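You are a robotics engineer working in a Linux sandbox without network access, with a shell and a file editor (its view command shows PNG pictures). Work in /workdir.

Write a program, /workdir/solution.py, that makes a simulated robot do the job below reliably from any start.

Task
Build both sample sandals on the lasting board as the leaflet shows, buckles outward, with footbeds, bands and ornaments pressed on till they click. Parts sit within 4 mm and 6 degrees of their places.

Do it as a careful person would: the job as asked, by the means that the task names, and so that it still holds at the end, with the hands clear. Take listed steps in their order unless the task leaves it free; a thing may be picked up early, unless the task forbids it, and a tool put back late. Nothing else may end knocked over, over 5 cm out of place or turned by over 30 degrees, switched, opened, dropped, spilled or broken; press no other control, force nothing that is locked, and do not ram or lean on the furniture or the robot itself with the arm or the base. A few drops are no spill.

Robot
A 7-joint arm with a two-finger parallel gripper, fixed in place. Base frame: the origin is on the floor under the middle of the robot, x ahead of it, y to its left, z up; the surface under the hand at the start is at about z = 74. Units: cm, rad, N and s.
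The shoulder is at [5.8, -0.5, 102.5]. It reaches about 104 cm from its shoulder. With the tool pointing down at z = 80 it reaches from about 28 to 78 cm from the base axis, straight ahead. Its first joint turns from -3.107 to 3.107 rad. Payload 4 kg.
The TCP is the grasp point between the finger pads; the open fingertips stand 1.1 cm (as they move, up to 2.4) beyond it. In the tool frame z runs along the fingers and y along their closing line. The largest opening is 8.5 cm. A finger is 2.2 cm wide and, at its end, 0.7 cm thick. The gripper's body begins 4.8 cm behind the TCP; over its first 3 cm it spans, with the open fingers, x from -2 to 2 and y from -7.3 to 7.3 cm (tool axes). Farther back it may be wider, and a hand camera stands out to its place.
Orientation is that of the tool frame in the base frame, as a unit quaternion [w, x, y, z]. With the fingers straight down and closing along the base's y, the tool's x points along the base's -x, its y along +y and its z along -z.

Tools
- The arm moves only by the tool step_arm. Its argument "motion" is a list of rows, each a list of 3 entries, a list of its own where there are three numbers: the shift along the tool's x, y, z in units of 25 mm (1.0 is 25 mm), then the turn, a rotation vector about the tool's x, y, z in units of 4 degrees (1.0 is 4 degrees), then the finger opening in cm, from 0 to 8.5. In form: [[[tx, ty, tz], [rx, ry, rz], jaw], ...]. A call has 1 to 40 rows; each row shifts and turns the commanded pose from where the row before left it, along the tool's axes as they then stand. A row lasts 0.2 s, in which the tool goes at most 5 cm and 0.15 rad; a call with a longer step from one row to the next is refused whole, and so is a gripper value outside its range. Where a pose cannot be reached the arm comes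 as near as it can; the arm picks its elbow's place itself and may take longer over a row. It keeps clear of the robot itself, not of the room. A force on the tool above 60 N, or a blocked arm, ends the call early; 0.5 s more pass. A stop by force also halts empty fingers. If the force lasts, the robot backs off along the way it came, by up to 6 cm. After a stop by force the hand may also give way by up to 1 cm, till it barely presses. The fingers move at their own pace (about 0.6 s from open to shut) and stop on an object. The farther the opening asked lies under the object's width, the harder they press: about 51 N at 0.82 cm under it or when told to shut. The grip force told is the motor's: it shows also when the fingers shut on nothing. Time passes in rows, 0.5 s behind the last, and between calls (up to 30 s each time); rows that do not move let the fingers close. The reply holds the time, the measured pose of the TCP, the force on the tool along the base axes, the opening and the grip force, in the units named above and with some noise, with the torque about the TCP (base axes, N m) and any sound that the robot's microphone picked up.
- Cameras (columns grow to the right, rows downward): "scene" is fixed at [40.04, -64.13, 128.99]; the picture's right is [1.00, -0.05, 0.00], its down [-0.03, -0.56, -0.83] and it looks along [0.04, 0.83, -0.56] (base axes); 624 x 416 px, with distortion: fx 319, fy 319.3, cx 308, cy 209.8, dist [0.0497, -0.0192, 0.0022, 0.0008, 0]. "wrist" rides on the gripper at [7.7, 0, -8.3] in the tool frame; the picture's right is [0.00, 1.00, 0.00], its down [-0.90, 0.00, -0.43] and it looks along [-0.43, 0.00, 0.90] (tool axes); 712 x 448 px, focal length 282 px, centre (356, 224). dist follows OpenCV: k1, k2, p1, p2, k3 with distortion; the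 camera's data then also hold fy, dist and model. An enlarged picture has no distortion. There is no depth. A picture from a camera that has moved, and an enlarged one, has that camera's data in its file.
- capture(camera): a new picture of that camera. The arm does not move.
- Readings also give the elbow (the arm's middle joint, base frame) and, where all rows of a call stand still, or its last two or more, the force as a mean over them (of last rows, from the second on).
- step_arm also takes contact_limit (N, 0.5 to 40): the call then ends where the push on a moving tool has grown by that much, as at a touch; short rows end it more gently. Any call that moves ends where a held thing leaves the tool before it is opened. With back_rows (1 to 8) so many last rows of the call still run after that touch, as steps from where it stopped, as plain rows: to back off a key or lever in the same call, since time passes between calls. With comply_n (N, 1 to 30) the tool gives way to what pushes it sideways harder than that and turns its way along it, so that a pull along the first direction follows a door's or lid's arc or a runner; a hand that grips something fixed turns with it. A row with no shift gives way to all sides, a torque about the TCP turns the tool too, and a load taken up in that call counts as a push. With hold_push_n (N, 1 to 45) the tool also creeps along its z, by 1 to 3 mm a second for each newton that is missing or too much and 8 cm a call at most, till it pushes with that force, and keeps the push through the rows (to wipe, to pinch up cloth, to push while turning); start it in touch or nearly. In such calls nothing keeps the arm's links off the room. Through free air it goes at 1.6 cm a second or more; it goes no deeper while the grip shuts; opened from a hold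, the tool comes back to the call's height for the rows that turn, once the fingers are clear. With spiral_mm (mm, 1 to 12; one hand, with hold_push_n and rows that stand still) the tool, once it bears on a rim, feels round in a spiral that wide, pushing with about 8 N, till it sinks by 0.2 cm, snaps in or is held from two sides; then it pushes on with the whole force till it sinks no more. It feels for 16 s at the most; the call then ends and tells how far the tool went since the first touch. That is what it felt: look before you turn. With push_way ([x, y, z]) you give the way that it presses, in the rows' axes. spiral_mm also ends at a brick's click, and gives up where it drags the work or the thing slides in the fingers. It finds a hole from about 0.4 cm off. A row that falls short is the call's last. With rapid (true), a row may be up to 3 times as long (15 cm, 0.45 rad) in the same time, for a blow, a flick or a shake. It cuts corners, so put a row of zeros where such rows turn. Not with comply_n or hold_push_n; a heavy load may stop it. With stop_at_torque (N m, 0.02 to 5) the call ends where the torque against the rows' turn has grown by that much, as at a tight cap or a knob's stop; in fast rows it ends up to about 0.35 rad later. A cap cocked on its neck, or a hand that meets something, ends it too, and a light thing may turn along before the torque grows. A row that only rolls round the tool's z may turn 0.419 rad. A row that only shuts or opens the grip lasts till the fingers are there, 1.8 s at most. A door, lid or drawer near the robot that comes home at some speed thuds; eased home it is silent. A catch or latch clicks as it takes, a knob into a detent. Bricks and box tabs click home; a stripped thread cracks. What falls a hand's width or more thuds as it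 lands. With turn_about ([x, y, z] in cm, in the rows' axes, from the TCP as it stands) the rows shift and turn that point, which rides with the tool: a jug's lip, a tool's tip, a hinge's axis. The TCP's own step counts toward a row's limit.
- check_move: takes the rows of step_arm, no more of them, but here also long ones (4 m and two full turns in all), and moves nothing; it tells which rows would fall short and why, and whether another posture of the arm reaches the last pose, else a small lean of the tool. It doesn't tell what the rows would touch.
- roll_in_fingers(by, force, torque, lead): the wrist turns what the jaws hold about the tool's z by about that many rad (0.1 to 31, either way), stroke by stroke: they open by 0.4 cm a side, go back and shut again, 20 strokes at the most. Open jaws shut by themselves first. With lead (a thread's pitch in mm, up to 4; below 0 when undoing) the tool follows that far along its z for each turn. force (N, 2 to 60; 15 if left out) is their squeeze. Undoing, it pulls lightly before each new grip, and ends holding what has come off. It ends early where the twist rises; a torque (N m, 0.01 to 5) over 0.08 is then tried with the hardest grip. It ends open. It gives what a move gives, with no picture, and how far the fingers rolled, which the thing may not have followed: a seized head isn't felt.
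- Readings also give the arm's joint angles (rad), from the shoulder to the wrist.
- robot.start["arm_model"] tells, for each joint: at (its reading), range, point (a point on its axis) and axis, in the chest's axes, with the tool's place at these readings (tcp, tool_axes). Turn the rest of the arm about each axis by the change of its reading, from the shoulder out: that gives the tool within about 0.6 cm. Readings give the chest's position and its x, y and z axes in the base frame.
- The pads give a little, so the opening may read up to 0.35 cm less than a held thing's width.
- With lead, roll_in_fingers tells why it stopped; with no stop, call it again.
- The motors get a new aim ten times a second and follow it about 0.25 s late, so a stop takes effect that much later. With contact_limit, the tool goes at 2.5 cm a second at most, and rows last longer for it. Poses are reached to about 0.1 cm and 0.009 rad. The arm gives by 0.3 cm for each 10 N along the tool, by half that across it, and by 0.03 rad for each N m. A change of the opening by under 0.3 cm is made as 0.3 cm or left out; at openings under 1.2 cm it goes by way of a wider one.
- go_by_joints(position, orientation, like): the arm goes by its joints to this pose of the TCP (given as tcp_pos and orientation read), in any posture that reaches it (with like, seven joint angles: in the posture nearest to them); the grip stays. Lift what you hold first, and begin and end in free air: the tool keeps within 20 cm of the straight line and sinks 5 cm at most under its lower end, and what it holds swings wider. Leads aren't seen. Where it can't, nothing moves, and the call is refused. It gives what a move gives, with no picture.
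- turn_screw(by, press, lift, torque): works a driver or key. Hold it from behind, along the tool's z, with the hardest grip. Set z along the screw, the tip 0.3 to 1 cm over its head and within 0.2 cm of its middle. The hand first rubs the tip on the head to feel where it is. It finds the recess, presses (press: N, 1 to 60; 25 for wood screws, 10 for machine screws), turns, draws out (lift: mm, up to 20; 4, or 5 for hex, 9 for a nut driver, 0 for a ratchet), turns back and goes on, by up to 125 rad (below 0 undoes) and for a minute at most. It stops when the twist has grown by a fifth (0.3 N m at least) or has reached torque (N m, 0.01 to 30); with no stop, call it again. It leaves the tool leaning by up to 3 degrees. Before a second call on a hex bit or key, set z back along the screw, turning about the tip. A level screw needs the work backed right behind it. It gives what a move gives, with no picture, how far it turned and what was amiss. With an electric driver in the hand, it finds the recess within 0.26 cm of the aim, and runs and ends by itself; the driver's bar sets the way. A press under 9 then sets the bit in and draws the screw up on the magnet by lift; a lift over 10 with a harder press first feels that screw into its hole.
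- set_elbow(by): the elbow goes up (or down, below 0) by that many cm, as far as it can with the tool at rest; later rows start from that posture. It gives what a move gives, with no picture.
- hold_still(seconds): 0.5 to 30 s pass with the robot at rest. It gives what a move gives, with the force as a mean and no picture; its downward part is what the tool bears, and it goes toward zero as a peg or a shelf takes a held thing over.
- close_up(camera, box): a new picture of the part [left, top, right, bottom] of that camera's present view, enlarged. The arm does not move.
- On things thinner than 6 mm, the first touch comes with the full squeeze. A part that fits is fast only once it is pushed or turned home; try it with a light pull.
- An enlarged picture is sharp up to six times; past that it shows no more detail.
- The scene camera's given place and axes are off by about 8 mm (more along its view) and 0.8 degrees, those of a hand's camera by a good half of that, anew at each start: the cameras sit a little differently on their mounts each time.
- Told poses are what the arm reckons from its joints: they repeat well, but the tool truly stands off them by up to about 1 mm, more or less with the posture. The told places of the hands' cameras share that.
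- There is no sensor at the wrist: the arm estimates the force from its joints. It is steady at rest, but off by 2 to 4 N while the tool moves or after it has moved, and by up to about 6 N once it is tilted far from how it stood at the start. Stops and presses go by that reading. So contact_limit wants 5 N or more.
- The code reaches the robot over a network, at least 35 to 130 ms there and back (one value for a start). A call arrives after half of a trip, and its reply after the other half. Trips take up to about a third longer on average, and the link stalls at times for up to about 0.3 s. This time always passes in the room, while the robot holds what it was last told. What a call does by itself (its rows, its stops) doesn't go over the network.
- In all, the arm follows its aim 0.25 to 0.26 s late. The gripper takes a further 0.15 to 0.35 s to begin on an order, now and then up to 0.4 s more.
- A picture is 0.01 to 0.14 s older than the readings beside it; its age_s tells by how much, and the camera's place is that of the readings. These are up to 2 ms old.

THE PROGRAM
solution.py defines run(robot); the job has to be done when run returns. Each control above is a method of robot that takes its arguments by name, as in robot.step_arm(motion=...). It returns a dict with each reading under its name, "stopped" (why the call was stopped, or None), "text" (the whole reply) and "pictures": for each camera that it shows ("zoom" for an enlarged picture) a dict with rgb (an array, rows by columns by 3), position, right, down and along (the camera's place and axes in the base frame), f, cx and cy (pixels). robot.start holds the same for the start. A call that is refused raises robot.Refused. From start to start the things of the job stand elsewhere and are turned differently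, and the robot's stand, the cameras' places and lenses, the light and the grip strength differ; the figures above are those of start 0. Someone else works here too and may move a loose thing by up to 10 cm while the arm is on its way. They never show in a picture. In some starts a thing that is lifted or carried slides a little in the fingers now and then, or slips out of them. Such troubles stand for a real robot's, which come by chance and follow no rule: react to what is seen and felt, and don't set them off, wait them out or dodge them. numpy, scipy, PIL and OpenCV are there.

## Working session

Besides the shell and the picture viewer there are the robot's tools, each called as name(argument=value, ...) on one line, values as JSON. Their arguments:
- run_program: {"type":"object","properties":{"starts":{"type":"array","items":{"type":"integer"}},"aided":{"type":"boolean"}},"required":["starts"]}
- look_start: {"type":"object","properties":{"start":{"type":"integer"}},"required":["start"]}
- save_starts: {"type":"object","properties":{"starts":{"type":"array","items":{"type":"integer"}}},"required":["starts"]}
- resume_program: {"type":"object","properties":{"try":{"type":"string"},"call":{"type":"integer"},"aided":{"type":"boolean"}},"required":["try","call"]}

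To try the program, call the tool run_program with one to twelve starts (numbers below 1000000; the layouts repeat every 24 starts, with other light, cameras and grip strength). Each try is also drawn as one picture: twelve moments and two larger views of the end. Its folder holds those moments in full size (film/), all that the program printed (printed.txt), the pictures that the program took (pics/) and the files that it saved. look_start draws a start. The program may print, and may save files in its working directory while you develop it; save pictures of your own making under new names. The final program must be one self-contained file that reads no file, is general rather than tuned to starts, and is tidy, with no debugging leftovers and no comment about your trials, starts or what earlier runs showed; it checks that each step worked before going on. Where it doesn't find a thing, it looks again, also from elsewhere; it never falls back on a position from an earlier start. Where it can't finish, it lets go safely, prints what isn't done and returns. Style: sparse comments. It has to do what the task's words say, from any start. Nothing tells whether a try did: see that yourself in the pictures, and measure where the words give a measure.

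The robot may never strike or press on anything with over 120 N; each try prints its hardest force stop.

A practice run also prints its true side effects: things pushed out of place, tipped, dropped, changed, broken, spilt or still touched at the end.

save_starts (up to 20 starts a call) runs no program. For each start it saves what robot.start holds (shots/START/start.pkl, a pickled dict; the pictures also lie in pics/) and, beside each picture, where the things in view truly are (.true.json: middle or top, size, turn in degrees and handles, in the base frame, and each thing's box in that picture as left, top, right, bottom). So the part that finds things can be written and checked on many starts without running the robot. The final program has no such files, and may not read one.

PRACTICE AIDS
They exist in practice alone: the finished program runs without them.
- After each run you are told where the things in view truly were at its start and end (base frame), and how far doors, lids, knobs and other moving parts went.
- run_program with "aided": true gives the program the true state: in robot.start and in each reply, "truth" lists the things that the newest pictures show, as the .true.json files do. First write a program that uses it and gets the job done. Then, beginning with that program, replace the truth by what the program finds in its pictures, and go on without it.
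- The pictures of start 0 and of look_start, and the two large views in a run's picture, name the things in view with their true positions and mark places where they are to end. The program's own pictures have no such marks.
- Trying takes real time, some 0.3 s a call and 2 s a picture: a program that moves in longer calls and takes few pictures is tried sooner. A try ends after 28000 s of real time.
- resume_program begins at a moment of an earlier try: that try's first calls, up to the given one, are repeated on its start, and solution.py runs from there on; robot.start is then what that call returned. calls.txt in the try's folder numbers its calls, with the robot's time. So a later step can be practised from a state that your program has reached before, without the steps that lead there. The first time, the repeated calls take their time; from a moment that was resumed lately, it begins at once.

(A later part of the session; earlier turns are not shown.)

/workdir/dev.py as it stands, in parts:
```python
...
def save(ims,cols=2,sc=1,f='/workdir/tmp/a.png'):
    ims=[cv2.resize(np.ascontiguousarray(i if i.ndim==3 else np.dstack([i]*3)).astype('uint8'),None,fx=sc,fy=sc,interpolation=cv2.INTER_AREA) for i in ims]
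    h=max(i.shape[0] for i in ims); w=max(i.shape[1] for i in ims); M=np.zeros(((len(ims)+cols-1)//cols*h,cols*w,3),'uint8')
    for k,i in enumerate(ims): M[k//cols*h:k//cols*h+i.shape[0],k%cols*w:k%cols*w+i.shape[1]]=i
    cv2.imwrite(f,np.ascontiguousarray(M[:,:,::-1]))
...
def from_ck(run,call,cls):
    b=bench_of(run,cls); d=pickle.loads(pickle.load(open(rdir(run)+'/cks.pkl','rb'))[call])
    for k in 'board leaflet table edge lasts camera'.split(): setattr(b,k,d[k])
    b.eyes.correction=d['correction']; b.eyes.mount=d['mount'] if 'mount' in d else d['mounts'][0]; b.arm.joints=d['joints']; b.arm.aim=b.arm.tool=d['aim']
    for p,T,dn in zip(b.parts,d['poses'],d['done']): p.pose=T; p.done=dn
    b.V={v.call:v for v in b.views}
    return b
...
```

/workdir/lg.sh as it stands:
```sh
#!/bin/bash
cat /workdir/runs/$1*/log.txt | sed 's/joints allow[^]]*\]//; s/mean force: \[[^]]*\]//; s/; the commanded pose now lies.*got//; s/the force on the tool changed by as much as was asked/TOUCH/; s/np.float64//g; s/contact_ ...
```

```bash
cd /workdir && cat src/g_eyes.py src/hh_fallen.py
```

```text
# ---------------------------------------------------------------- taking pictures

class Eyes:
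    """The wrist camera: where to look from, and how it really sits on the hand."""

    def __init__(self, arm):
        self.arm, self.correction = arm, np.eye(4)
        self.lens = arm.robot.start['pictures']['wrist']
        self.size = np.array(self.lens['rgb'].shape[1::-1])
        self.mount = inv(arm.tool) @ told_camera(self.lens)

    def pixels(self, points):
        """Where points, given in the tool frame, appear in the whole picture."""
        q = apply(inv(self.mount @ self.correction), points)
        return self.lens['f'] * q[..., :2] / np.maximum(q[..., 2:], 0.1) + [self.lens['cx'], self.lens['cy']]

    def misses(self, points):
        """Which points, given in the tool frame, are out of the picture or behind the hand."""
        pixels = self.pixels(points)
        outside = ((pixels < 10) | (pixels > self.size - 10)).any(-1)
        return outside | behind_hand(self.mount[:3, 3], points, self.arm.gap)

    def look(self, points=None):
        """A picture from here, enlarged on the points if there are any."""
        robot, zoom = self.arm.robot, 1
        if points is not None:
            pixels = np.clip(self.pixels(apply(inv(self.arm.tool), points)), 0, self.size)
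            low, high = pixels.min(0), pixels.max(0)
            zoom = min(5, *(self.size / (high - low + 1)))
        if zoom < 1.1:
            reply = robot.capture(camera='wrist')
        else:
            half = self.size / zoom / 2
            middle = np.clip((low + high) / 2, half, self.size - half)
            box = np.round(np.r_[middle - half, middle + half]).astype(int)
            reply = robot.close_up(camera='wrist', box=box.tolist())
        picture = reply['pictures']['wrist' if zoom < 1.1 else 'zoom']
        # The arm steers by its own reading of the TCP, but the picture tells its axes more finely.
        tool = pose((told_camera(picture) @ inv(self.mount))[:3, :3], self.arm.tool[:3, 3])
        return View(picture, tool, self.mount, self.correction, self.arm.gap)

    def viewpoint(self, room, points, distance, yaw=None, avoid=()):
        """A tool pose that shows the points from about that distance and, as far as may be, from above."""
        middle, mount = (points.min(0) + points.max(0)) / 2, self.mount
        yaws, pitch, row, far = grid(np.radians(range(0, 360, 15)), np.radians(range(-30, 51, 10)),
                                     (-0.45, -0.25, 0.0), (1, 1.25, 1.6)).T
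        R = pointing_down(yaws, pitch)
        rays = (R @ mount[:3, :3] @ unit(np.c_[0 * row, row, 1 + 0 * row])[..., None])[..., 0]
        eyes = middle - distance * far[:, None] * rays
        tools = pose(R, eyes - R @ mount[:3, 3])
        joints, slack = joints_for(tools)
        keep = (slack > 0) & (rays[:, 2] < -0.6)
        tools, joints, rays, eyes, yaws, far = (a[keep] for a in (tools, joints, rays, eyes, yaws, far))
        hidden = self.misses((points - tools[:, None, :3, 3]) @ tools[:, :3, :3])
        for share in (0.1, 0.2, 0.35, 0.5, 0.7):
            hidden |= room.to_leaflet(points + share * (eyes[:, None] - points)) <= 0
        cost = (10 * hidden.mean(1) + 4 * (1 + rays[:, 2]) + 1.5 * (far - 1)
                + 0.15 * np.abs(joints - self.arm.joints).max(1))
        if yaw is not None:
            cost += 1 - np.cos(yaws - yaw)
        for view in avoid:
            cost += 3 * np.exp(-np.linalg.norm(eyes - view.camera[:3, 3], axis=1) / 6)
        for some in np.array_split(np.argsort(cost), len(cost) // 100 + 1):
            good = some[room.allows(tools[some], self.arm.gap, over=2.0, beside=2.2)]
            if len(good):
                return tools[good[0]]
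        raise Trouble('there is no place to look from')

    def calibrate(self, views, shape, places):
        """Finds the camera's correction from views of one thing on the table; returns that thing's pose."""
        seen = [Edges(view, shape, place, 0.15) for view, place in zip(views, places)]
        found = [e.found(np.zeros(len(e.index)), 1.5) for e in seen]

        def misses(v):
            parts = [(e.moved(planar(*v[6:]), e.view.told @ twist(v[:6])) - target) * np.sqrt(weight) / e.scale
                     for e, (target, weight) in zip(seen, found)]
            return np.concatenate(parts + [0.1 * v[:3], 5 * v[3:6]])

        guess = np.r_[np.zeros(6), places[0][:2, 3], heading(places[0][:, 0])]
        v = least_squares(misses, guess, loss='soft_l1', f_scale=0.05).x
        self.correction = twist(v[:6])
        for view in views:
            view.camera = view.told @ self.correction
        return planar(*v[6:])


# ---------------------------------------------------------------- finding a part that has fallen

def hue_gap(colours, tint):
    """How far colours are from the tint, or from a deeper shade of it."""
    seen, hue = (np.subtract(colour, BOARD_TINT)[..., 1:] * (2.5, 1) for colour in (colours, tint))
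    depth = np.clip(seen @ hue / (hue @ hue), 1, 2)
    return np.linalg.norm(seen - depth[..., None] * hue, axis=-1)


class Clues:
    """What a chart shows of a part's colour, and of edges, that the known things do not account for.

    things: the shape, pose and colour of each known thing, the low ones first.
    """

    def __init__(self, chart, part, things):
        self.chart, scale, tint = chart, chart.scale, tint_of(part)
        tolerance = 0.1 + 0.35 * hue_gap(BOARD_TINT, tint)
        alike, lines = np.zeros((2, *chart.seen.shape), np.uint8)
        for shape, T, other in things:
            outlines = chart.outlines(shape.hulls, T)
            alike[drawn(outlines, alike.shape) > 0] = hue_gap(other, tint) < 1.3 * tolerance
            cv2.polylines(lines, [np.round(outline).astype(np.int32) for outline in outlines], True, 1)
        alike, clear = swollen(alike, 0.3 * scale), ~swollen(~chart.seen, 0.3 * scale)
        coloured = cv2.medianBlur((hue_gap(chart.colours, tint) < tolerance).astype(np.uint8), 3) > 0
        edges = cv2.Canny(np.clip(128 + 100 * chart.colours, 0, 255).astype(np.uint8), 30, 70) > 0
        edges &= clear & ~swollen(lines, 0.25 * scale)
        signs = coloured & clear & (~alike | swollen(edges, 0.15 * scale))
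        self.density = cv2.GaussianBlur(signs.astype(np.float32), (0, 0), part.size / 4 * scale)
        self.blind = (coloured & alike) | ~clear
        self.to_signs, self.to_edges = (cv2.distanceTransform((~mask).astype(np.uint8), cv2.DIST_L2, 3) / scale
                                        for mask in (signs, edges))

    def at(self, image, points):
        pixels = np.clip((self.chart.pixels(points) + 0.5).astype(np.int32), 0, len(image) - 1)
        return image[pixels[..., 1], pixels[..., 0]]

    def peaks(self):
        """Places where signs of the part gather, and how densely."""
        highest = (self.density > 0.06) & (self.density == cv2.dilate(self.density, np.ones((9, 9))))
        return list(zip(self.chart.points[highest], self.density[highest]))

    def agreement(self, blur):
        colour, edge = (1 / (1 + (distance / blur) ** 2) for distance in (self.to_signs, self.to_edges))
        return np.maximum(colour, 0.6 * self.blind) + edge


def likely_poses(clues, ground, part, place, count=320):
    """Tumbles the part about the place till it agrees with the clues; returns the best of the different outcomes."""
    random, shape, size = np.random.default_rng(0), part.shape, part.size
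    middle = shape.points.mean(0)
    some = random.permutation(np.flatnonzero(~shape.marks & ~shape.smooth))[:80]
    points, faces = shape.points[some] - middle, (shape.faces_a[some], shape.faces_b[some])
    R = Rotation.from_quat(random.normal(size=(count, 4))).as_matrix()
    p = place + random.normal(0, size / 12, (count, 3))
    # Some of the trials keep to the ways in which the part rests on a level surface.
    level = np.arange(24 * len(part.rests)).reshape(-1, 24)
    R[level] = turn(Z, np.radians(range(0, 360, 15))) @ np.array(part.rests)[:, None, :3, :3]

    def rating(R, p, images):
        world = points @ np.swapaxes(R, 1, 2) + p[:, None]
        total = -np.clip((ground.height(world) - world[..., 2]).max(1) - 0.1, 0, 1)
        for c, image in zip(clues, images):
            eye = ((c.chart.view.camera[:3, 3] - p)[:, None] @ R)[:, 0]
            facing = (eye @ faces[0].T > 0) | (eye @ faces[1].T > 0)
            total += (c.at(image, world) * facing).sum(1) / (facing.sum(1) + 1) / len(clues)
        return total

    for blur in np.geomspace(size / 10, 0.08, 4):
        images = [c.agreement(blur) for c in clues]
        score = rating(R, p, images)
        for _ in range(70):
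            moves, turns = random.normal(size=(2, count, 3)) * random.uniform(0.1, 1.2, (2, count, 1)) * blur
            turns[level, :2] = 0
            new_R, new_p = Rotation.from_rotvec(turns * 2.5 / size).as_matrix() @ R, p + moves
            new_score = rating(new_R, new_p, images)
            better = new_score > score
            R[better], p[better], score[better] = new_R[better], new_p[better], new_score[better]
    outcomes = pose(R, p) @ shift(*-middle)
    poses = [outcomes[group[score[group].argmax()]] for group in level]
    for T in outcomes[np.argsort(-score)[:120]]:
        if len(poses) < len(level) + 4 and all(mismatch(part, T, other).max() > 0.4 for other in poses):
            poses.append(T)
    return poses


def mismatch(part, A, B):
    """How far apart two poses of a part are at most: sideways, and in height."""
    errors = [np.abs(apply(A, part.points) - apply(B @ turned, part.points)) for turned in part.symmetries]
    return np.array(min((np.linalg.norm(error[:, :2], axis=1).max(), error[:, 2].max()) for error in errors))


def meeting_point(clues, ground, part, place):
    """The point near the place at which the signs in the different views meet."""
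    across = np.arange(-3 - part.size / 4, 3.1 + part.size / 4, 0.3)
    spots = grid(place[0] + across, place[1] + across, np.arange(TABLE + 0.5, TABLE + 10, 0.3))
    density = np.sort([c.at(c.density, spots) for c in clues], 0)[:-1].prod(0)
    density *= np.abs(spots[:, 2] - ground.height(spots) - 1.5) < 3
    return spots[density.argmax()]


def spot_fallen(views, ground, part, guesses, others):
    """The pose near one of the guesses that fits the views best, and how well."""
    middle, size = shift(*part.shape.points.mean(0)), part.size
    other_way = OVERTURNED @ shift(z=0.3) if part.kind in ORNAMENTS else pose(HALF_TURN)
    fits = [(None, 0, 0)]
    for guess in guesses:
        for T in [guess, guess @ other_way][:1 + (part.kind in (*ORNAMENTS, 'buckle band'))]:
            with contextlib.suppress(Trouble):
                T = fit(views, part.shape, T, [0.2] * 3 + [0.4 / size] * 3, middle, others)[0]
                centre = (T @ middle)[:3, 3]
                if centre[2] < ground.height(centre) - 0.15 or part.kind in THICKNESS and T[2, 2] < 0:
                    continue
                # Each view sees it a little elsewhere.
                alone = [fit([view], part.shape, T, [0.1] * 3 + [0.01] * 3, middle, others, False) for view in views]
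                share = np.mean([share for _, share in alone])
                marks = np.mean([support([view], part.shape, S, others, True) for view, (S, _) in zip(views, alone)])
                # The soles have one outline; only their pegs, holes and slots tell them apart.
                if marks > 0.4 or part.kind not in THICKNESS:
                    fits.append((T, share, share + 0.5 * marks))
    log('fallen', *[(round(T[2, 2], 2), round(a, 2), round(b, 2)) for T, a, b in sorted(fits[1:], key=lambda f: -f[2])[:6]])  #DEV
    return max(fits, key=lambda found: found[2])[:2]
```

save_starts(starts=[220,221,222,223,224,225,226,227,228,229,230,231,232,233,234,235,236,237,238,239])

```text
shots/220: start.pkl, pics/000_scene.true.json, pics/000_wrist.true.json
shots/221: start.pkl, pics/000_scene.true.json, pics/000_wrist.true.json
shots/222: start.pkl, pics/000_scene.true.json, pics/000_wrist.true.json
shots/223: start.pkl, pics/000_scene.true.json, pics/000_wrist.true.json
shots/224: start.pkl, pics/000_scene.true.json, pics/000_wrist.true.json
shots/225: start.pkl, pics/000_scene.true.json, pics/000_wrist.true.json
shots/226: start.pkl, pics/000_scene.true.json, pics/000_wrist.true.json
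shots/227: start.pkl, pics/000_scene.true.json, pics/000_wrist.true.json
shots/228: start.pkl, pics/000_scene.true.json, pics/000_wrist.true.json
shots/229: start.pkl, pics/000_scene.true.json, pics/000_wrist.true.json
shots/230: start.pkl, pics/000_scene.true.json, pics/000_wrist.true.json
shots/231: start.pkl, pics/000_scene.true.json, pics/000_wrist.true.json
shots/232: start.pkl, pics/000_scene.true.json, pics/000_wrist.true.json
shots/233: start.pkl, pics/000_scene.true.json, pics/000_wrist.true.json
shots/234: start.pkl, pics/000_scene.true.json, pics/000_wrist.true.json
shots/235: start.pkl, pics/000_scene.true.json, pics/000_wrist.true.json
shots/236: start.pkl, pics/000_scene.true.json, pics/000_wrist.true.json
shots/237: start.pkl, pics/000_scene.true.json, pics/000_wrist.true.json
shots/238: start.pkl, pics/000_scene.true.json, pics/000_wrist.true.json
shots/239: start.pkl, pics/000_scene.true.json, pics/000_wrist.true.json
```

save_starts(starts=[240,241,242,243,244,245,246,247,248,249,250,251,252,253,254,255,256,257,258,58])

```text
shots/240: start.pkl, pics/000_scene.true.json, pics/000_wrist.true.json
shots/241: start.pkl, pics/000_scene.true.json, pics/000_wrist.true.json
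shots/242: start.pkl, pics/000_scene.true.json, pics/000_wrist.true.json
shots/243: start.pkl, pics/000_scene.true.json, pics/000_wrist.true.json
shots/244: start.pkl, pics/000_scene.true.json, pics/000_wrist.true.json
shots/245: start.pkl, pics/000_scene.true.json, pics/000_wrist.true.json
shots/246: start.pkl, pics/000_scene.true.json, pics/000_wrist.true.json
shots/247: start.pkl, pics/000_scene.true.json, pics/000_wrist.true.json
shots/248: start.pkl, pics/000_scene.true.json, pics/000_wrist.true.json
shots/249: start.pkl, pics/000_scene.true.json, pics/000_wrist.true.json
shots/250: start.pkl, pics/000_scene.true.json, pics/000_wrist.true.json
shots/251: start.pkl, pics/000_scene.true.json, pics/000_wrist.true.json
shots/252: start.pkl, pics/000_scene.true.json, pics/000_wrist.true.json
shots/253: start.pkl, pics/000_scene.true.json, pics/000_wrist.true.json
shots/254: start.pkl, pics/000_scene.true.json, pics/000_wrist.true.json
shots/255: start.pkl, pics/000_scene.true.json, pics/000_wrist.true.json
shots/256: start.pkl, pics/000_scene.true.json, pics/000_wrist.true.json
shots/257: start.pkl, pics/000_scene.true.json, pics/000_wrist.true.json
shots/258: start.pkl, pics/000_scene.true.json, pics/000_wrist.true.json
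shots/58: start.pkl, pics/000_scene.true.json, pics/000_wrist.true.json
```

```bash
cd /workdir
cp -r src tmp/src_ctx10a; cat > tmp/m.py <<'E'
exec(open('dev.py').read())
ims=[]
for n in list(range(200,259))+[58]:
    im=cv2.imread(f'shots/{n}/pics/000_scene.png')[:,:,::-1].copy(); cv2.putText(im,str(n),(10,50),0,1.6,(255,0,0),4); ims.append(im)
save(ims,8,.36)
E
python tmp/m.py
```

```text
(no output)
```

View /workdir/tmp/a.png

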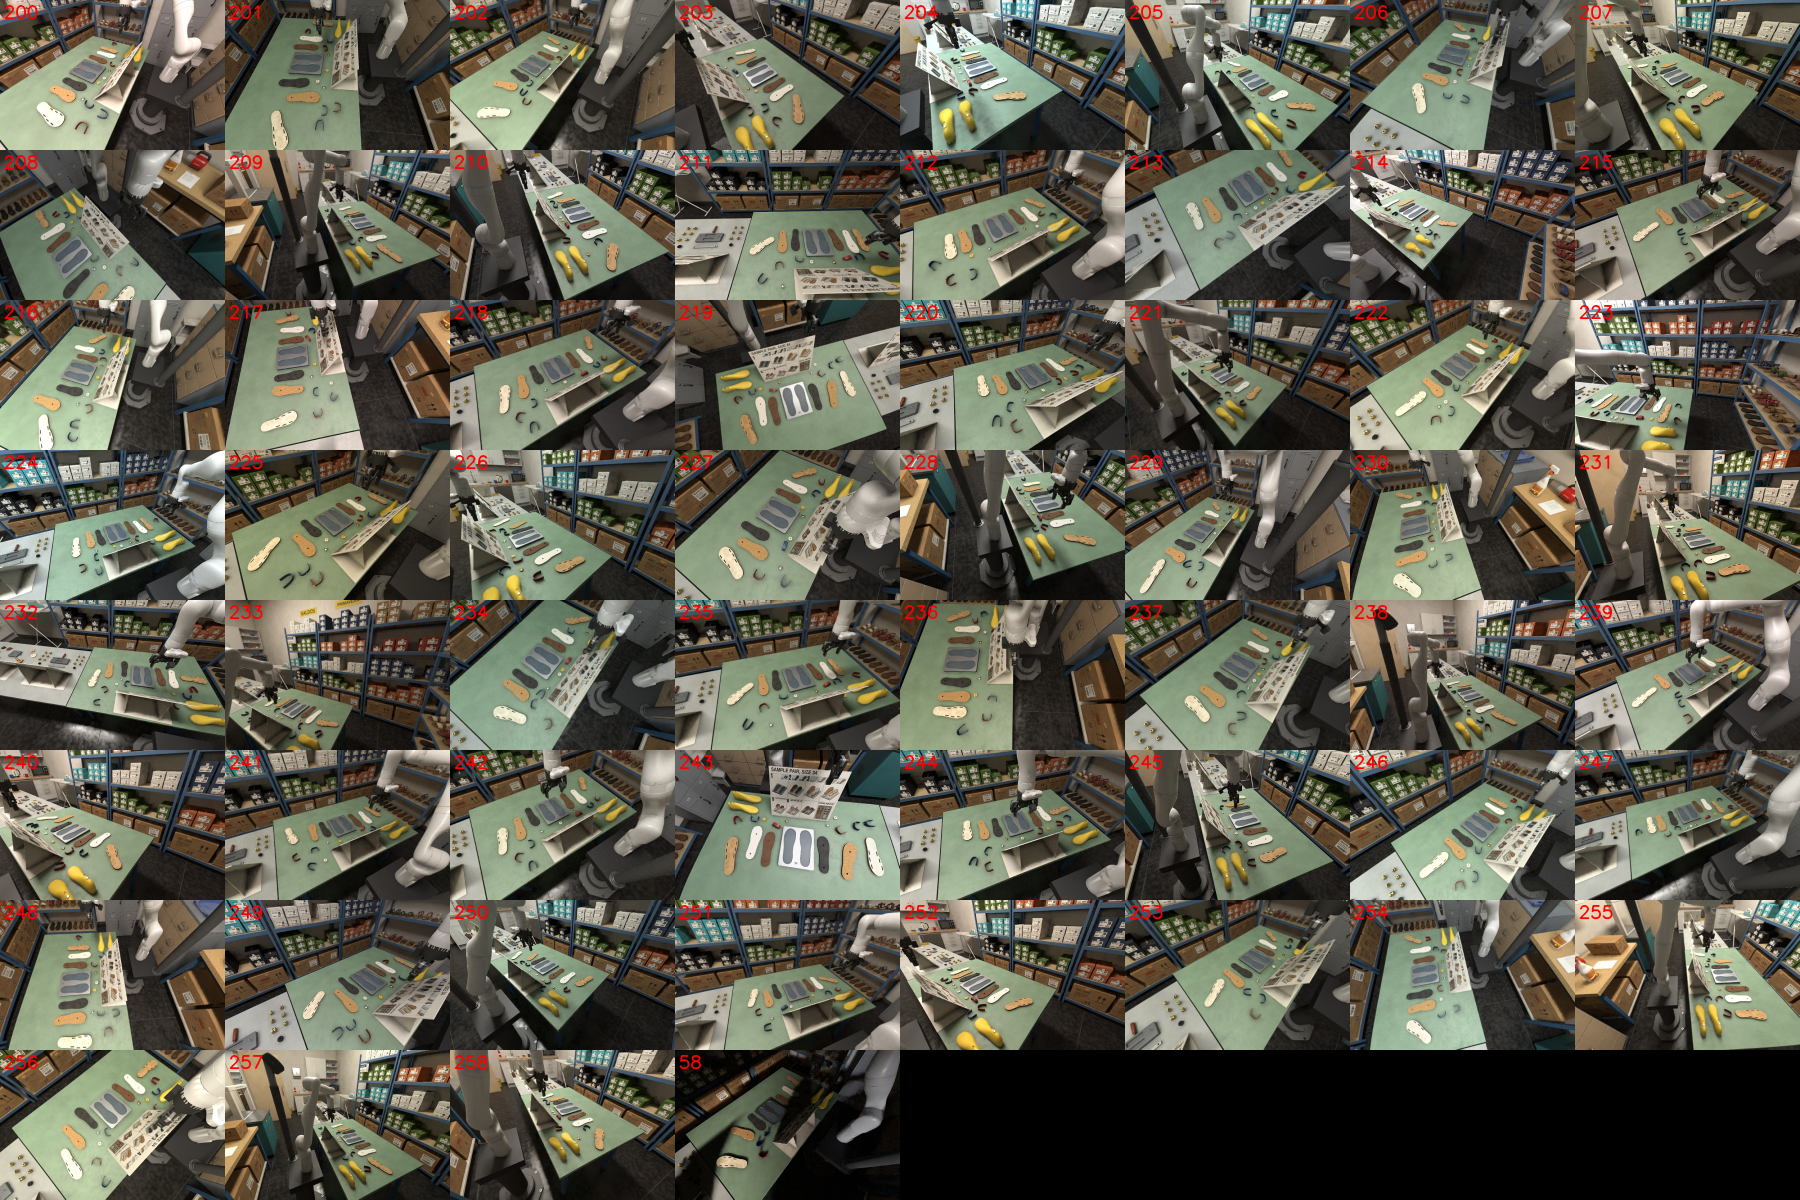

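```bash
cd /workdir && cat > tmp/v58.py <<'E'
exec(open('dev.py').read())
b=from_ck('041_start58',123,Builder)
vs=[v for v in b.views if v.call>=50][:20]
ims=[]
for v in vs:
    im=np.ascontiguousarray(np.clip(v.rgb,0,255).astype('uint8')); cv2.putText(im,str(v.call),(10,50),0,1.6,(255,0,0),4); ims.append(im)
save(ims,4,.55)
E
python tmp/v58.py; ./lg.sh 041_start58 | grep -v swing | sed -n 50,130p | cut -c1-150 | grep -v view
```

```text
[56] identify None None 0
[58] identify left toe band (76.95,-18.14,74.00 y177.7 t0.0) 0.6
[58] identify None None 0
[60] identify left buckle band (80.35,-34.24,74.00 y171.4 t0.0) 0.47
[62] identify right buckle band (83.11,-34.52,74.00 y172.3 t0.0) 0.5
[62] identify None None 0
[66] identify left buckle band (81.48,12.40,74.00 y90.3 t0.0) 0.41
[68] identify None None 0
[70] identify None None 0
[77] identify None None 0
[81] identify None None 0
[83] identify left buckle band (81.48,14.60,74.00 y-89.9 t0.0) 0.42
[85] identify None None 0
[89] identify None None 0
[91] identify None None 0
[95] identify left buckle band (57.31,62.49,74.00 y27.8 t0.0) 0.58
[97] identify left buckle band (60.85,64.28,74.00 y-155.7 t0.0) 0.47
[99] identify None None 0
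[101] identify None None 0
[103] identify None None 0
[105] identify None None 0
[107] identify None None 0
[109] identify None None 0
[111] identify None None 0
[113] identify None None 0
[113] identify None None 0
[115] identify None None 0
[117] identify None None 0
[123] CHECKPOINT survey
[123] advance left outsole (67.58,-0.76,74.00 y91.4 t0.0) direct 0.96 here 0.48 final 0.48
[123] pick [ 2.6  -0.18  2.19] width 5.59 lean -0.0
[124]  s 3  [88.29, 21.99, 100.23] F [-1.3, -2.0, -1.3] gap 6.99 0.0   
[126] sight (67.58,-0.76,74.00 y91.4 t0.0) (67.43,-0.74,74.00 y91.5 t0.0) 0.65
[127]  s 1  [70.02, -0.77, 81.69] F [-0.8, -1.1, 0.5] gap 7.05 0.2  
[128]  s 14 {'cl': 6} [70.04, -0.83, 76.18] F [-1.7, -2.1, 1.8] gap 6.99 0.0  
[129]  s 3  [70.04, -0.81, 76.3] F [-0.7, -3.1, 1.4] gap 4.97 13.7   
[130]  s 5  [70.0, -0.82, 82.74] F [-1.3, -1.3, -2.3] gap 4.97 12.6  
[130] hover [ 0.3 -7.5 -8. ]
[133] in hand 0 [0.01 0.04 0.02 | 0.1 0.1 0.1] 0.93
[133] hover [ 0.3 -7.5 -3.3]
[135] in hand 0 [-0.00 0.01 0.01 | 0.0 0.1 -0.0] 0.89
[135] base (67.00,18.00,74.00 y90.1 t0.0) [0.04 0.02 -0.06 | 0.1 0.0 0.1] 0.88
[136]  s 4  [69.67, 12.69, 81.26] F [-1.6, 0.6, -2.1] gap 4.97 13.2  
[137]  s 7 {'cl': 6} [69.62, 12.72, 78.7] F [-1.2, 0.6, -0.2] gap 4.97 13.4  
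[138]  s 2  [69.63, 12.74, 78.7] F [-1.2, 0.6, -0.2] gap 4.97 13.3   
[139]  s 7 {'cl': 6} [69.7, 12.75, 78.17] F [-2.8, -0.1, 2.8] gap 4.97 13.2 stopped in row 7: TOUCH
```

View /workdir/tmp/a.png

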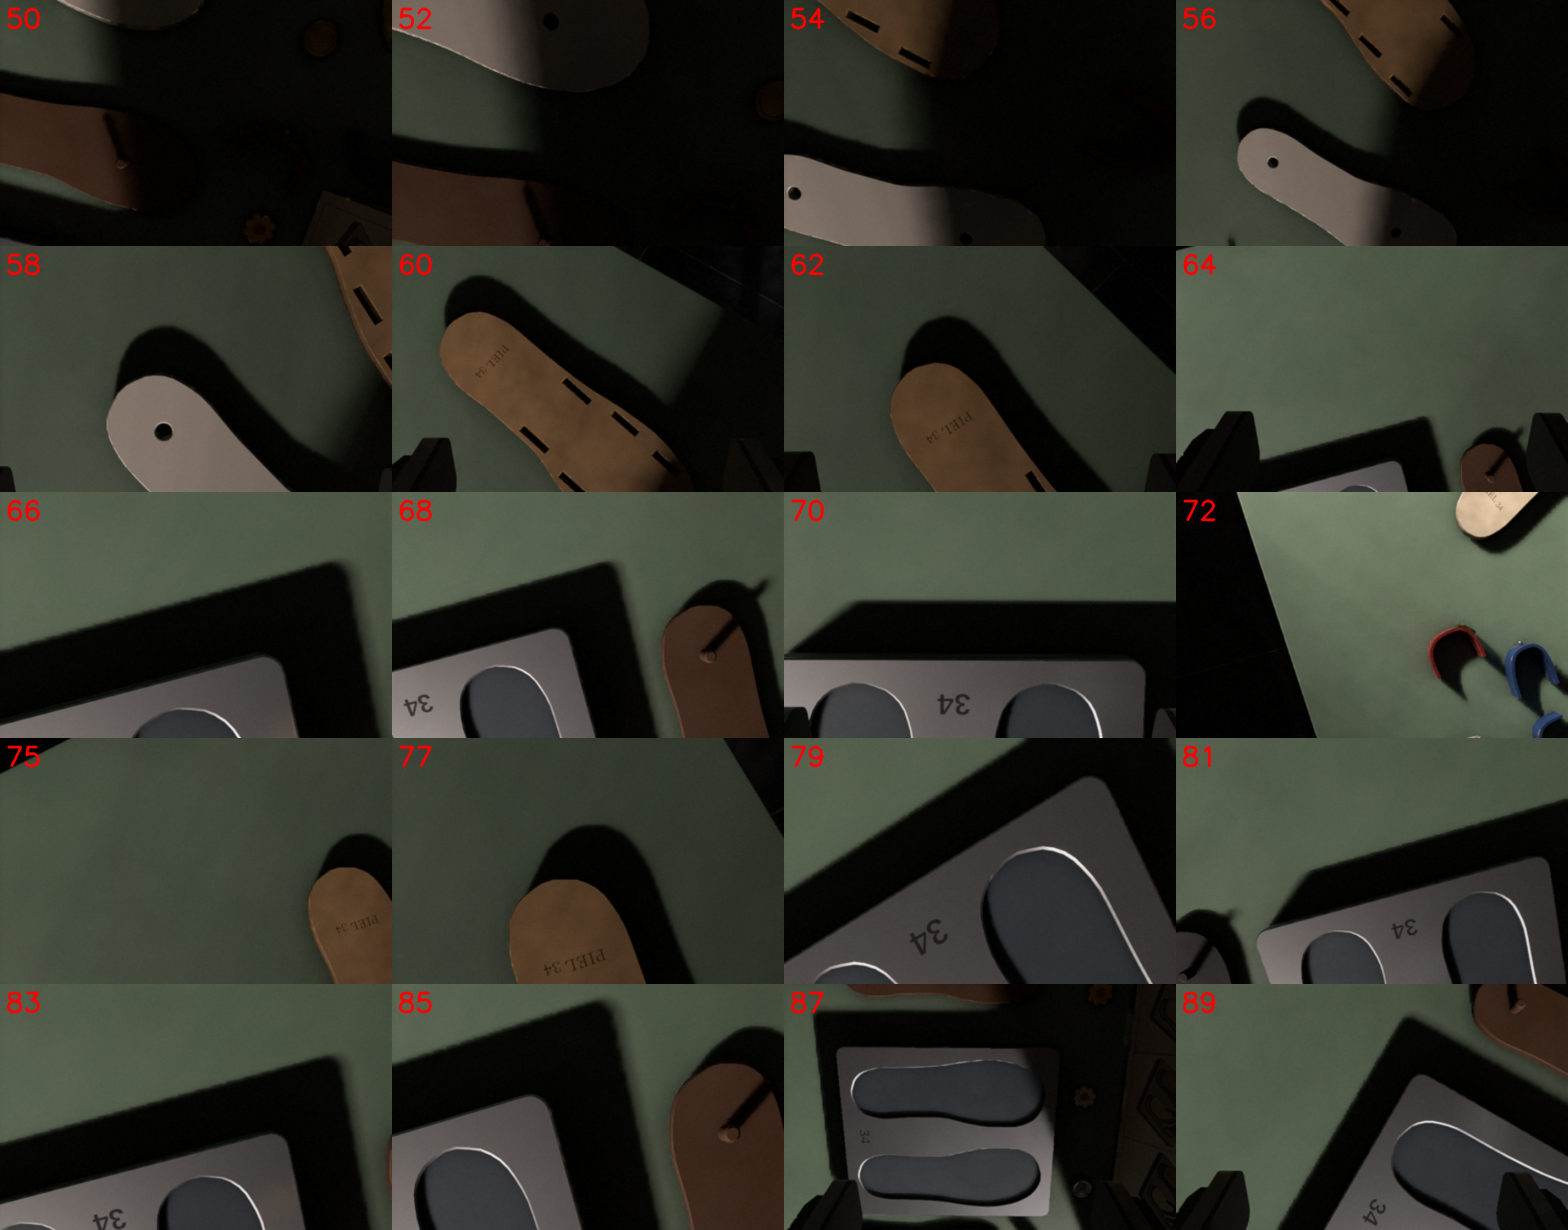

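```bash
cd /workdir && cat src/e_arm.py src/k_work.py | cut -c1-200 | head -330
```

```text
# ---------------------------------------------------------------- the arm

SHOULDER = np.array([6.0, 0.0, 102.48])
UPPER, FORE, HAND = 42.08, 31.44, 30.95
HALF_TURN = np.diag([-1.0, -1.0, 1.0])
OPEN = 8.5
GIVE = np.array([0.02, 0.02, 0.06])  # cm for each N


def pointing_down(yaw, pitch=0.0):
    """Tool axes with the camera's side towards yaw and the fingers leaning that way by pitch."""
    return turn(Z, yaw) @ np.diag([1.0, -1.0, -1.0]) @ turn(Y, pitch)


def joints_for(T):
    """Joint angles with the elbow up, and how far they keep from their limits (below 0: out of reach)."""
    R = T[..., :3, :3]
    d = T[..., :3, 3] - HAND * R[..., 2] - SHOULDER
    q1 = np.arctan2(d[..., 1], d[..., 0])
    q4 = np.arccos(np.clip(((d ** 2).sum(-1) - UPPER ** 2 - FORE ** 2) / (2 * UPPER * FORE), -1, 1))
    q2 = (np.arctan2(np.hypot(d[..., 0], d[..., 1]), d[..., 2])
          - np.arctan2(FORE * np.sin(q4), UPPER + FORE * np.cos(q4)))
    M = np.swapaxes(turn(Z, q1) @ turn(Y, q2 + q4), -1, -2) @ R @ HALF_TURN
    sign = np.where(np.abs(np.arctan2(M[..., 1, 2], M[..., 0, 2])) < 2.3, 1, -1)
    q5 = -np.arctan2(sign * M[..., 1, 2], sign * M[..., 0, 2])
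    q6 = sign * np.arccos(np.clip(M[..., 2, 2], -1, 1))
    q7 = -np.arctan2(sign * M[..., 2, 1], -sign * M[..., 2, 0])
    slack = np.min([q4 - 0.3, 2.4 - q4, 1.95 - np.abs(q6), np.abs(q6) - 0.12, 2.85 - np.abs(q7), 2.8 - np.abs(q1)], 0)
    return np.stack([q1, q2, 0 * q1, q4, q5, q6, q7], -1), slack


def links(q):
    """Elbow, wrist and tool pose at the joint angles q."""
    R = turn(Z, q[..., 0]) @ turn(Y, q[..., 1])
    elbow = SHOULDER + UPPER * R[..., 2]
    R = R @ turn(Z, -q[..., 2]) @ turn(Y, q[..., 3])
    wrist = elbow + FORE * R[..., 2]
    R = R @ turn(Z, -q[..., 4]) @ turn(Y, q[..., 5]) @ turn(Z, -q[..., 6]) @ HALF_TURN
    return elbow, wrist, pose(R, wrist + HAND * R[..., 2])


def tool_pose(reply):
    return pose(Rotation.from_quat(np.roll(reply['orientation'], -1)).as_matrix(), reply['tcp_pos'])


class Arm:
    """The robot's controls, with the latest readings and the pose last asked for."""

    def __init__(self, robot):
        self.robot, self.jaw, self.clicks, self.unloaded = robot, OPEN, 0, np.zeros(3)
        self.note(robot.start, tool_pose(robot.start))

    def note(self, reply, aim):
        self.tool, self.joints = tool_pose(reply), np.array(reply['joint angles'])
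        self.force, self.gap = np.array(reply['contact_force']), reply['finger_gap']
        self.stopped, self.squeezing = reply['stopped'], reply['finger_force'] > 5
        self.aim = self.tool if self.stopped else aim
        self.clicks += reply['text'].partition('heard:')[2].count('snap')
        return self.stopped

    def glide(self, target=None, jaw=None, step=2.0, rest=0, **options):
        """Goes straight to target in rows of at most step; returns why it stopped early, if it did."""
        target = self.aim if target is None else target
        self.jaw = self.jaw if jaw is None else jaw
        whole = untwist(inv(self.aim) @ target)
        count = int(np.clip(np.ceil(max(np.linalg.norm(whole[:3]) / step, np.linalg.norm(whole[3:]) / 0.08)),
                            1, 40 - rest))
        poses = [twist(whole * k / count) for k in range(count + 1)]
        moves = [untwist(inv(a) @ b) for a, b in zip(poses, poses[1:])] + [np.zeros(6)] * rest
        rows = [[(v[:3] / 2.5).tolist(), (np.degrees(v[3:]) / 4).tolist(), float(self.jaw)] for v in moves]
        start = self.aim
        if self.note(self.robot.step_arm(motion=rows, **options), target) and 'as far along' in self.stopped:
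            done = apply(inv(start), self.tool[:3, 3]) @ whole[:3] / (whole[:3] @ whole[:3] + 1e-6)
            self.aim = start @ twist(whole * np.clip(done, 0, 1))
        return self.stopped

    def grip(self, jaw):
        return self.glide(jaw=float(np.clip(jaw, 0, OPEN)), rest=2)

    def move(self, target, **options):
        if self.glide(target, **options):
            raise Trouble(f'the arm {self.stopped}')

    def lift_off(self, height):
        """Draws up the empty fingers; after a press the robot may stop once, taking them for loaded."""
        target = shift(z=height) @ self.aim
        if self.glide(target):
            self.move(target)

    def touch(self, target, step=0.15):
        """Goes slowly towards target until something is felt; the force is noisy, so a touch must repeat."""
        self.unloaded, last = self.force, None
        for _ in range(4):
            if self.glide(target, step=step, contact_limit=6) and 'as was asked' not in self.stopped:
                raise Trouble(f'the arm {self.stopped}')
            repeated = last is not None and apart(self.tool, last)[0] < 0.2
            if not self.stopped or repeated or apart(self.tool, target)[0] < 0.45:
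                return
            last = self.tool

    def press(self, limit, floor):
        """Pushes down, harder while nothing gives, until it clicks, reaches floor or slides off; then eases off."""
        clicks, level, first, force = self.clicks, self.aim[:3, :3], self.tool, min(12, limit)
        for _ in range(14):
            height, missing = self.tool[2, 3], force * Z - (self.force - self.unloaded)
            if (height < floor or self.clicks > clicks or (force == limit and missing[2] < 2)
                    or np.linalg.norm((self.tool - first)[:2, 3]) > 0.35):
                break
            if self.glide(pose(first[:3, :3] @ self.tool[:3, :3].T @ self.aim[:3, :3],
                               self.aim[:3, 3] - np.clip(missing * GIVE, -0.7, 0.7)), step=0.25, rest=1):
                break
            if height - self.tool[2, 3] < 0.15:
                force = min(force + 7, limit)
        # What has clicked is fast to the hand till the fingers open; a light push keeps it from being lifted.
        self.glide(pose(level, self.tool[:3, 3] - 0.4 * Z * (self.clicks > clicks)), step=1.0)

    def feel_round(self, force):
        """Feels round in a small spiral for the hole under the held part."""
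        reply = self.robot.step_arm(motion=[[[0, 0, 0], [0, 0, 0], float(self.jaw)]] * 2, hold_push_n=force,
                                    spiral_mm=3, push_way=(-self.tool[2, :3]).tolist())
        self.note(reply, self.aim + pose(p=reply['tcp_pos']) - pose(p=self.tool[:3, 3]))

    def swing(self, joints, halvings=3):
        """Goes by the joints; a move that the robot refuses is made in shorter pieces."""
        target = links(joints)[2]
        orientation = np.roll(Rotation.from_matrix(target[:3, :3]).as_quat(), 1)
        try:
            reply = self.robot.go_by_joints(position=target[:3, 3].tolist(), orientation=orientation.tolist(),
                                            like=joints.tolist())
        except self.robot.Refused:
            if not halvings:
                return self.glide(target)
            return self.swing((self.joints + joints) / 2, halvings - 1) or self.swing(joints, halvings - 1)
        return self.note(reply, target)


# ---------------------------------------------------------------- building

TRIES = 18
SQUEEZE = 1.0
GUIDE_FORCE, FULL_FORCE = 16.0, 48.0
NUDGED = [0.5, 0.5, 0.15, 0.005, 0.005, 0.02]


def padded(points, margin=1.0):
    return (points[:, None] + grid((-margin, margin), (-margin, margin), (0,))).reshape(-1, 3)


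class Builder(Bench):
    """Puts the parts on, one by one."""

    def seat(self, part):
        return (part.base.pose if part.base else self.board) @ part.seat

    def miss(self, part, place):
        """How far a part at the place is from its seat at most: sideways, and in height."""
        return mismatch(part, place, self.seat(part))

    def add(self, part):
        if part.done: return  #DEV
        for _ in range(TRIES):
            try:
                if self.in_hand is not None:
                    self.put_aside()
                if part.pose is None:
                    self.find(part)
                self.advance(part)
            except (Trouble, self.arm.robot.Refused) as trouble:
                print(f'{part.name}: {trouble}')
                log('TROUBLE', trouble)  #DEV
                part.pose, part.upset = None, True
                self.regain_balance()
            checkpoint(self, part.name)  #DEV
            if part.done:
                return
            if part.vain_searches > 3:
                break
        raise Trouble(f'the {part.name} would not go on')

    def regain_balance(self):
        """After a trouble: notes whether the part is still in the hand, and draws the hand up."""
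        if self.in_hand is not None and self.width > THIN and not self.arm.squeezing:
            self.in_hand = None
        if self.arm.tool[2, 3] < TABLE + 16:
            self.arm.glide(shift(z=3) @ self.arm.aim)

    def find(self, part):
        self.arm.grip(OPEN)
        near = self.arm.tool[:3, 3] * [1, 1, 0] + TABLE * Z
        views = [self.look_at(patch(shift(*near), (-18, 18), (-18, 18)), 42)]
        if part.upset:
            views.append(self.check_board())
            seat = self.seat(part)
            if np.linalg.norm((near - seat[:3, 3])[:2]) < 12 or part.vain_searches:
                with contextlib.suppress(Trouble):
                    part.pose, part.upset = self.study(part, seat[:3, 3], seat), False
        self.sweep(views, part)
        part.vain_searches = part.vain_searches + 1 if part.pose is None else 0
        if part.pose is None:
            self.forget_near(near, np.inf)
            raise Trouble('it was not found')

    def advance(self, part):
        """Brings the part one move nearer to its seat."""
        sideways, height = self.miss(part, part.pose)
        if sideways < 0.5 and height < 0.9 and part.clicked:
            part.done = True
            return
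        if sideways < 0.5 and height < 0.9 and part.presses < 3:
            return self.press_home(part)
        if sideways < 0.3 and height < 0.25:
            part.done = True
            return print(f'{part.name}: it sits home, but no click was heard')
        room = self.room(part)
        final = free_costs(room, part, self.seat(part), 2.0)[part.twins].min(0)
        here = free_costs(room, part, part.pose)
        direct = (here + final).min()
        log('advance', part.name, show(part.pose), 'direct', round(direct, 2), 'here', round(here.min(), 2), 'final', round(final.min(), 2))  #DEV
        flat = part.kind not in BANDS and part.pose[2, 2] > 0.99 and part.pose[2, 3] < TABLE + 0.3
        if flat and (np.isinf(here).all() or part.kind in THICKNESS and direct > final.min() + 1.5):
            worst = min(direct - 0.7, final.min() + 2.5) if np.isfinite(here).any() else np.inf
            for costs in (final, np.zeros(len(final))):
                drag = plan_drag(room, part, costs, self.edge, worst)
                if drag is not None:
                    return self.drag(part, *drag)
                if np.isfinite(here).any():
                    break
        grasp, place = plan_transfer(room, part, here, final, self.edge)
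        if grasp is None:
            return self.shove(part, *plan_shove(room, part))
        self.pick(part, grasp)
        if place is None:
            self.mount(part)
        else:
            self.put_down(place)

    def sighted(self, part, view, least):
        """Measures a resting part anew, if the view shows it near where it was last seen."""
        for play, angle in ((0.6, 0.1), (1.8, 0.35)):
            with contextlib.suppress(Trouble):
                place, share = fit_level([view], part.shape, part.pose, play, angle, self.around(part))
                log('sight', show(part.pose), show(place), round(share, 2))  #DEV
                if share > least:
                    part.pose = buckle_righted(view, part, place)
                    return True
        return False

    def approach(self, part, grasp):
        """Brings the hand over a resting part, making sure that this still lies where it was seen."""
        expected = apply(part.pose, part.points)
        self.go(shift(z=RISE) @ part.pose @ grasp)
        hidden = self.eyes.misses(apply(inv(self.arm.tool), expected)).mean() > 0.5
        seen = not hidden and self.sighted(part, self.eyes.look(padded(expected, 1.5)), 0.62)
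        if not seen and not self.sighted(part, self.look_at(padded(expected, 2.5), 30), 0.5):
            raise Trouble('it is not where it was')
        moved = np.linalg.norm(apply(part.pose, part.points) - expected, axis=1).max()
        goal = part.pose @ grasp
        if moved > 3 or moved > 0.5 and not self.room(part).allows(goal[None], self.arm.jaw, over=-0.1)[0]:
            raise Trouble('it lies otherwise than was thought')
        if not seen:
            self.go(shift(z=RISE) @ goal)
        self.arm.move(shift(z=RISE - 1) @ goal)
        return goal

    def forget_near(self, place, reach=16):
        for part in self.parts:
            if not part.done and part.pose is not None and np.linalg.norm(part.pose[:2, 3] - place[:2]) < reach:
                part.pose = None

    def drag(self, part, tool, way):
        log('drag', show(tool), way.round(1))  #DEV
        arm = self.arm
        arm.grip(PRESS_GAP)
        tool = self.approach(part, inv(part.pose) @ tool)
        arm.touch(shift(z=1) @ tool, step=0.4)
        if arm.tool[2, 3] < tool[2, 3] + 1.4:
            arm.touch(shift(z=0.2 - part.top[2]) @ tool)
        part.pose = None
        if abs(arm.tool[2, 3] - tool[2, 3]) > 0.45:
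            raise Trouble('the fingers did not come down on its top')
        arm.move(shift(z=-0.15) @ arm.aim)
        arm.move(shift(*way) @ arm.aim, step=0.6)
        arm.lift_off(3.5)
        self.find(part)

    def shove(self, part, tool, way):
        log('shove', show(tool), way.round(1))  #DEV
        arm = self.arm
        arm.grip(PRESS_GAP)
        tool = self.approach(part, inv(part.pose) @ tool)
        part.shoves += 1
        part.pose, part.upset = None, True
        arm.touch(tool, step=0.4)
        arm.touch(shift(*way) @ arm.aim, step=0.4)
        arm.glide(shift(*-0.3 * unit(way)) @ arm.aim)
        arm.lift_off(RISE)

    def pick(self, part, choice):
        arm, grasp, width = self.arm, part.grasps[choice], part.widths[choice]
        log('pick', grasp[:3, 3].round(2), 'width', round(width, 2), 'lean', np.degrees(np.arctan2((part.pose @ grasp)[2, 0], -(part.pose @ grasp)[2, 2])).round())  #DEV
        arm.grip(opening(width))
        goal = self.approach(part, grasp)
        # If it has to be picked up again, other grasps get their turn.
        alike = np.abs(part.grasps - grasp).max((1, 2)) < 0.7
        part.costs = part.costs + 0.2 * alike * (part.picks > 0)
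        part.picks += 1
        arm.touch(goal, step=0.4)
        if arm.tool[2, 3] > goal[2, 3] + 0.35:
            part.costs = part.costs + alike
            self.forget_near(goal[:3, 3])
            raise Trouble('the fingers came down on something')
        arm.grip(width - SQUEEZE)
        if abs(arm.gap - width) > 1 or width > THIN and not arm.squeezing:
            arm.grip(opening(width))
            raise Trouble('the fingers missed it')
        held = inv(arm.tool) @ part.pose
        self.in_hand, self.grasp, self.width, self.picked_at = part, grasp, width, goal
        self.held, self.grip_seen = shift(y=-(held @ grasp)[1, 3]) @ held, False
        arm.move(shift(z=RISE) @ arm.aim, step=1.5)

    def look_at_load(self):
        return self.eyes.look(padded(apply(self.arm.tool, self.load())))

    def weigh_up(self, view):
        """Measures how the part sits in the fingers; it may have slid and swung about their closing line."""
        part, expected = self.in_hand, view.tool @ self.held
        squeezed = (self.arm.gap - 0.16) / self.width if part.kind == 'outsole' else 1
        shape, pinch = part.shape.squeezed(self.held, squeezed), inv(self.held) @ shift(z=fingertip(self.width) - 0.5)
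```

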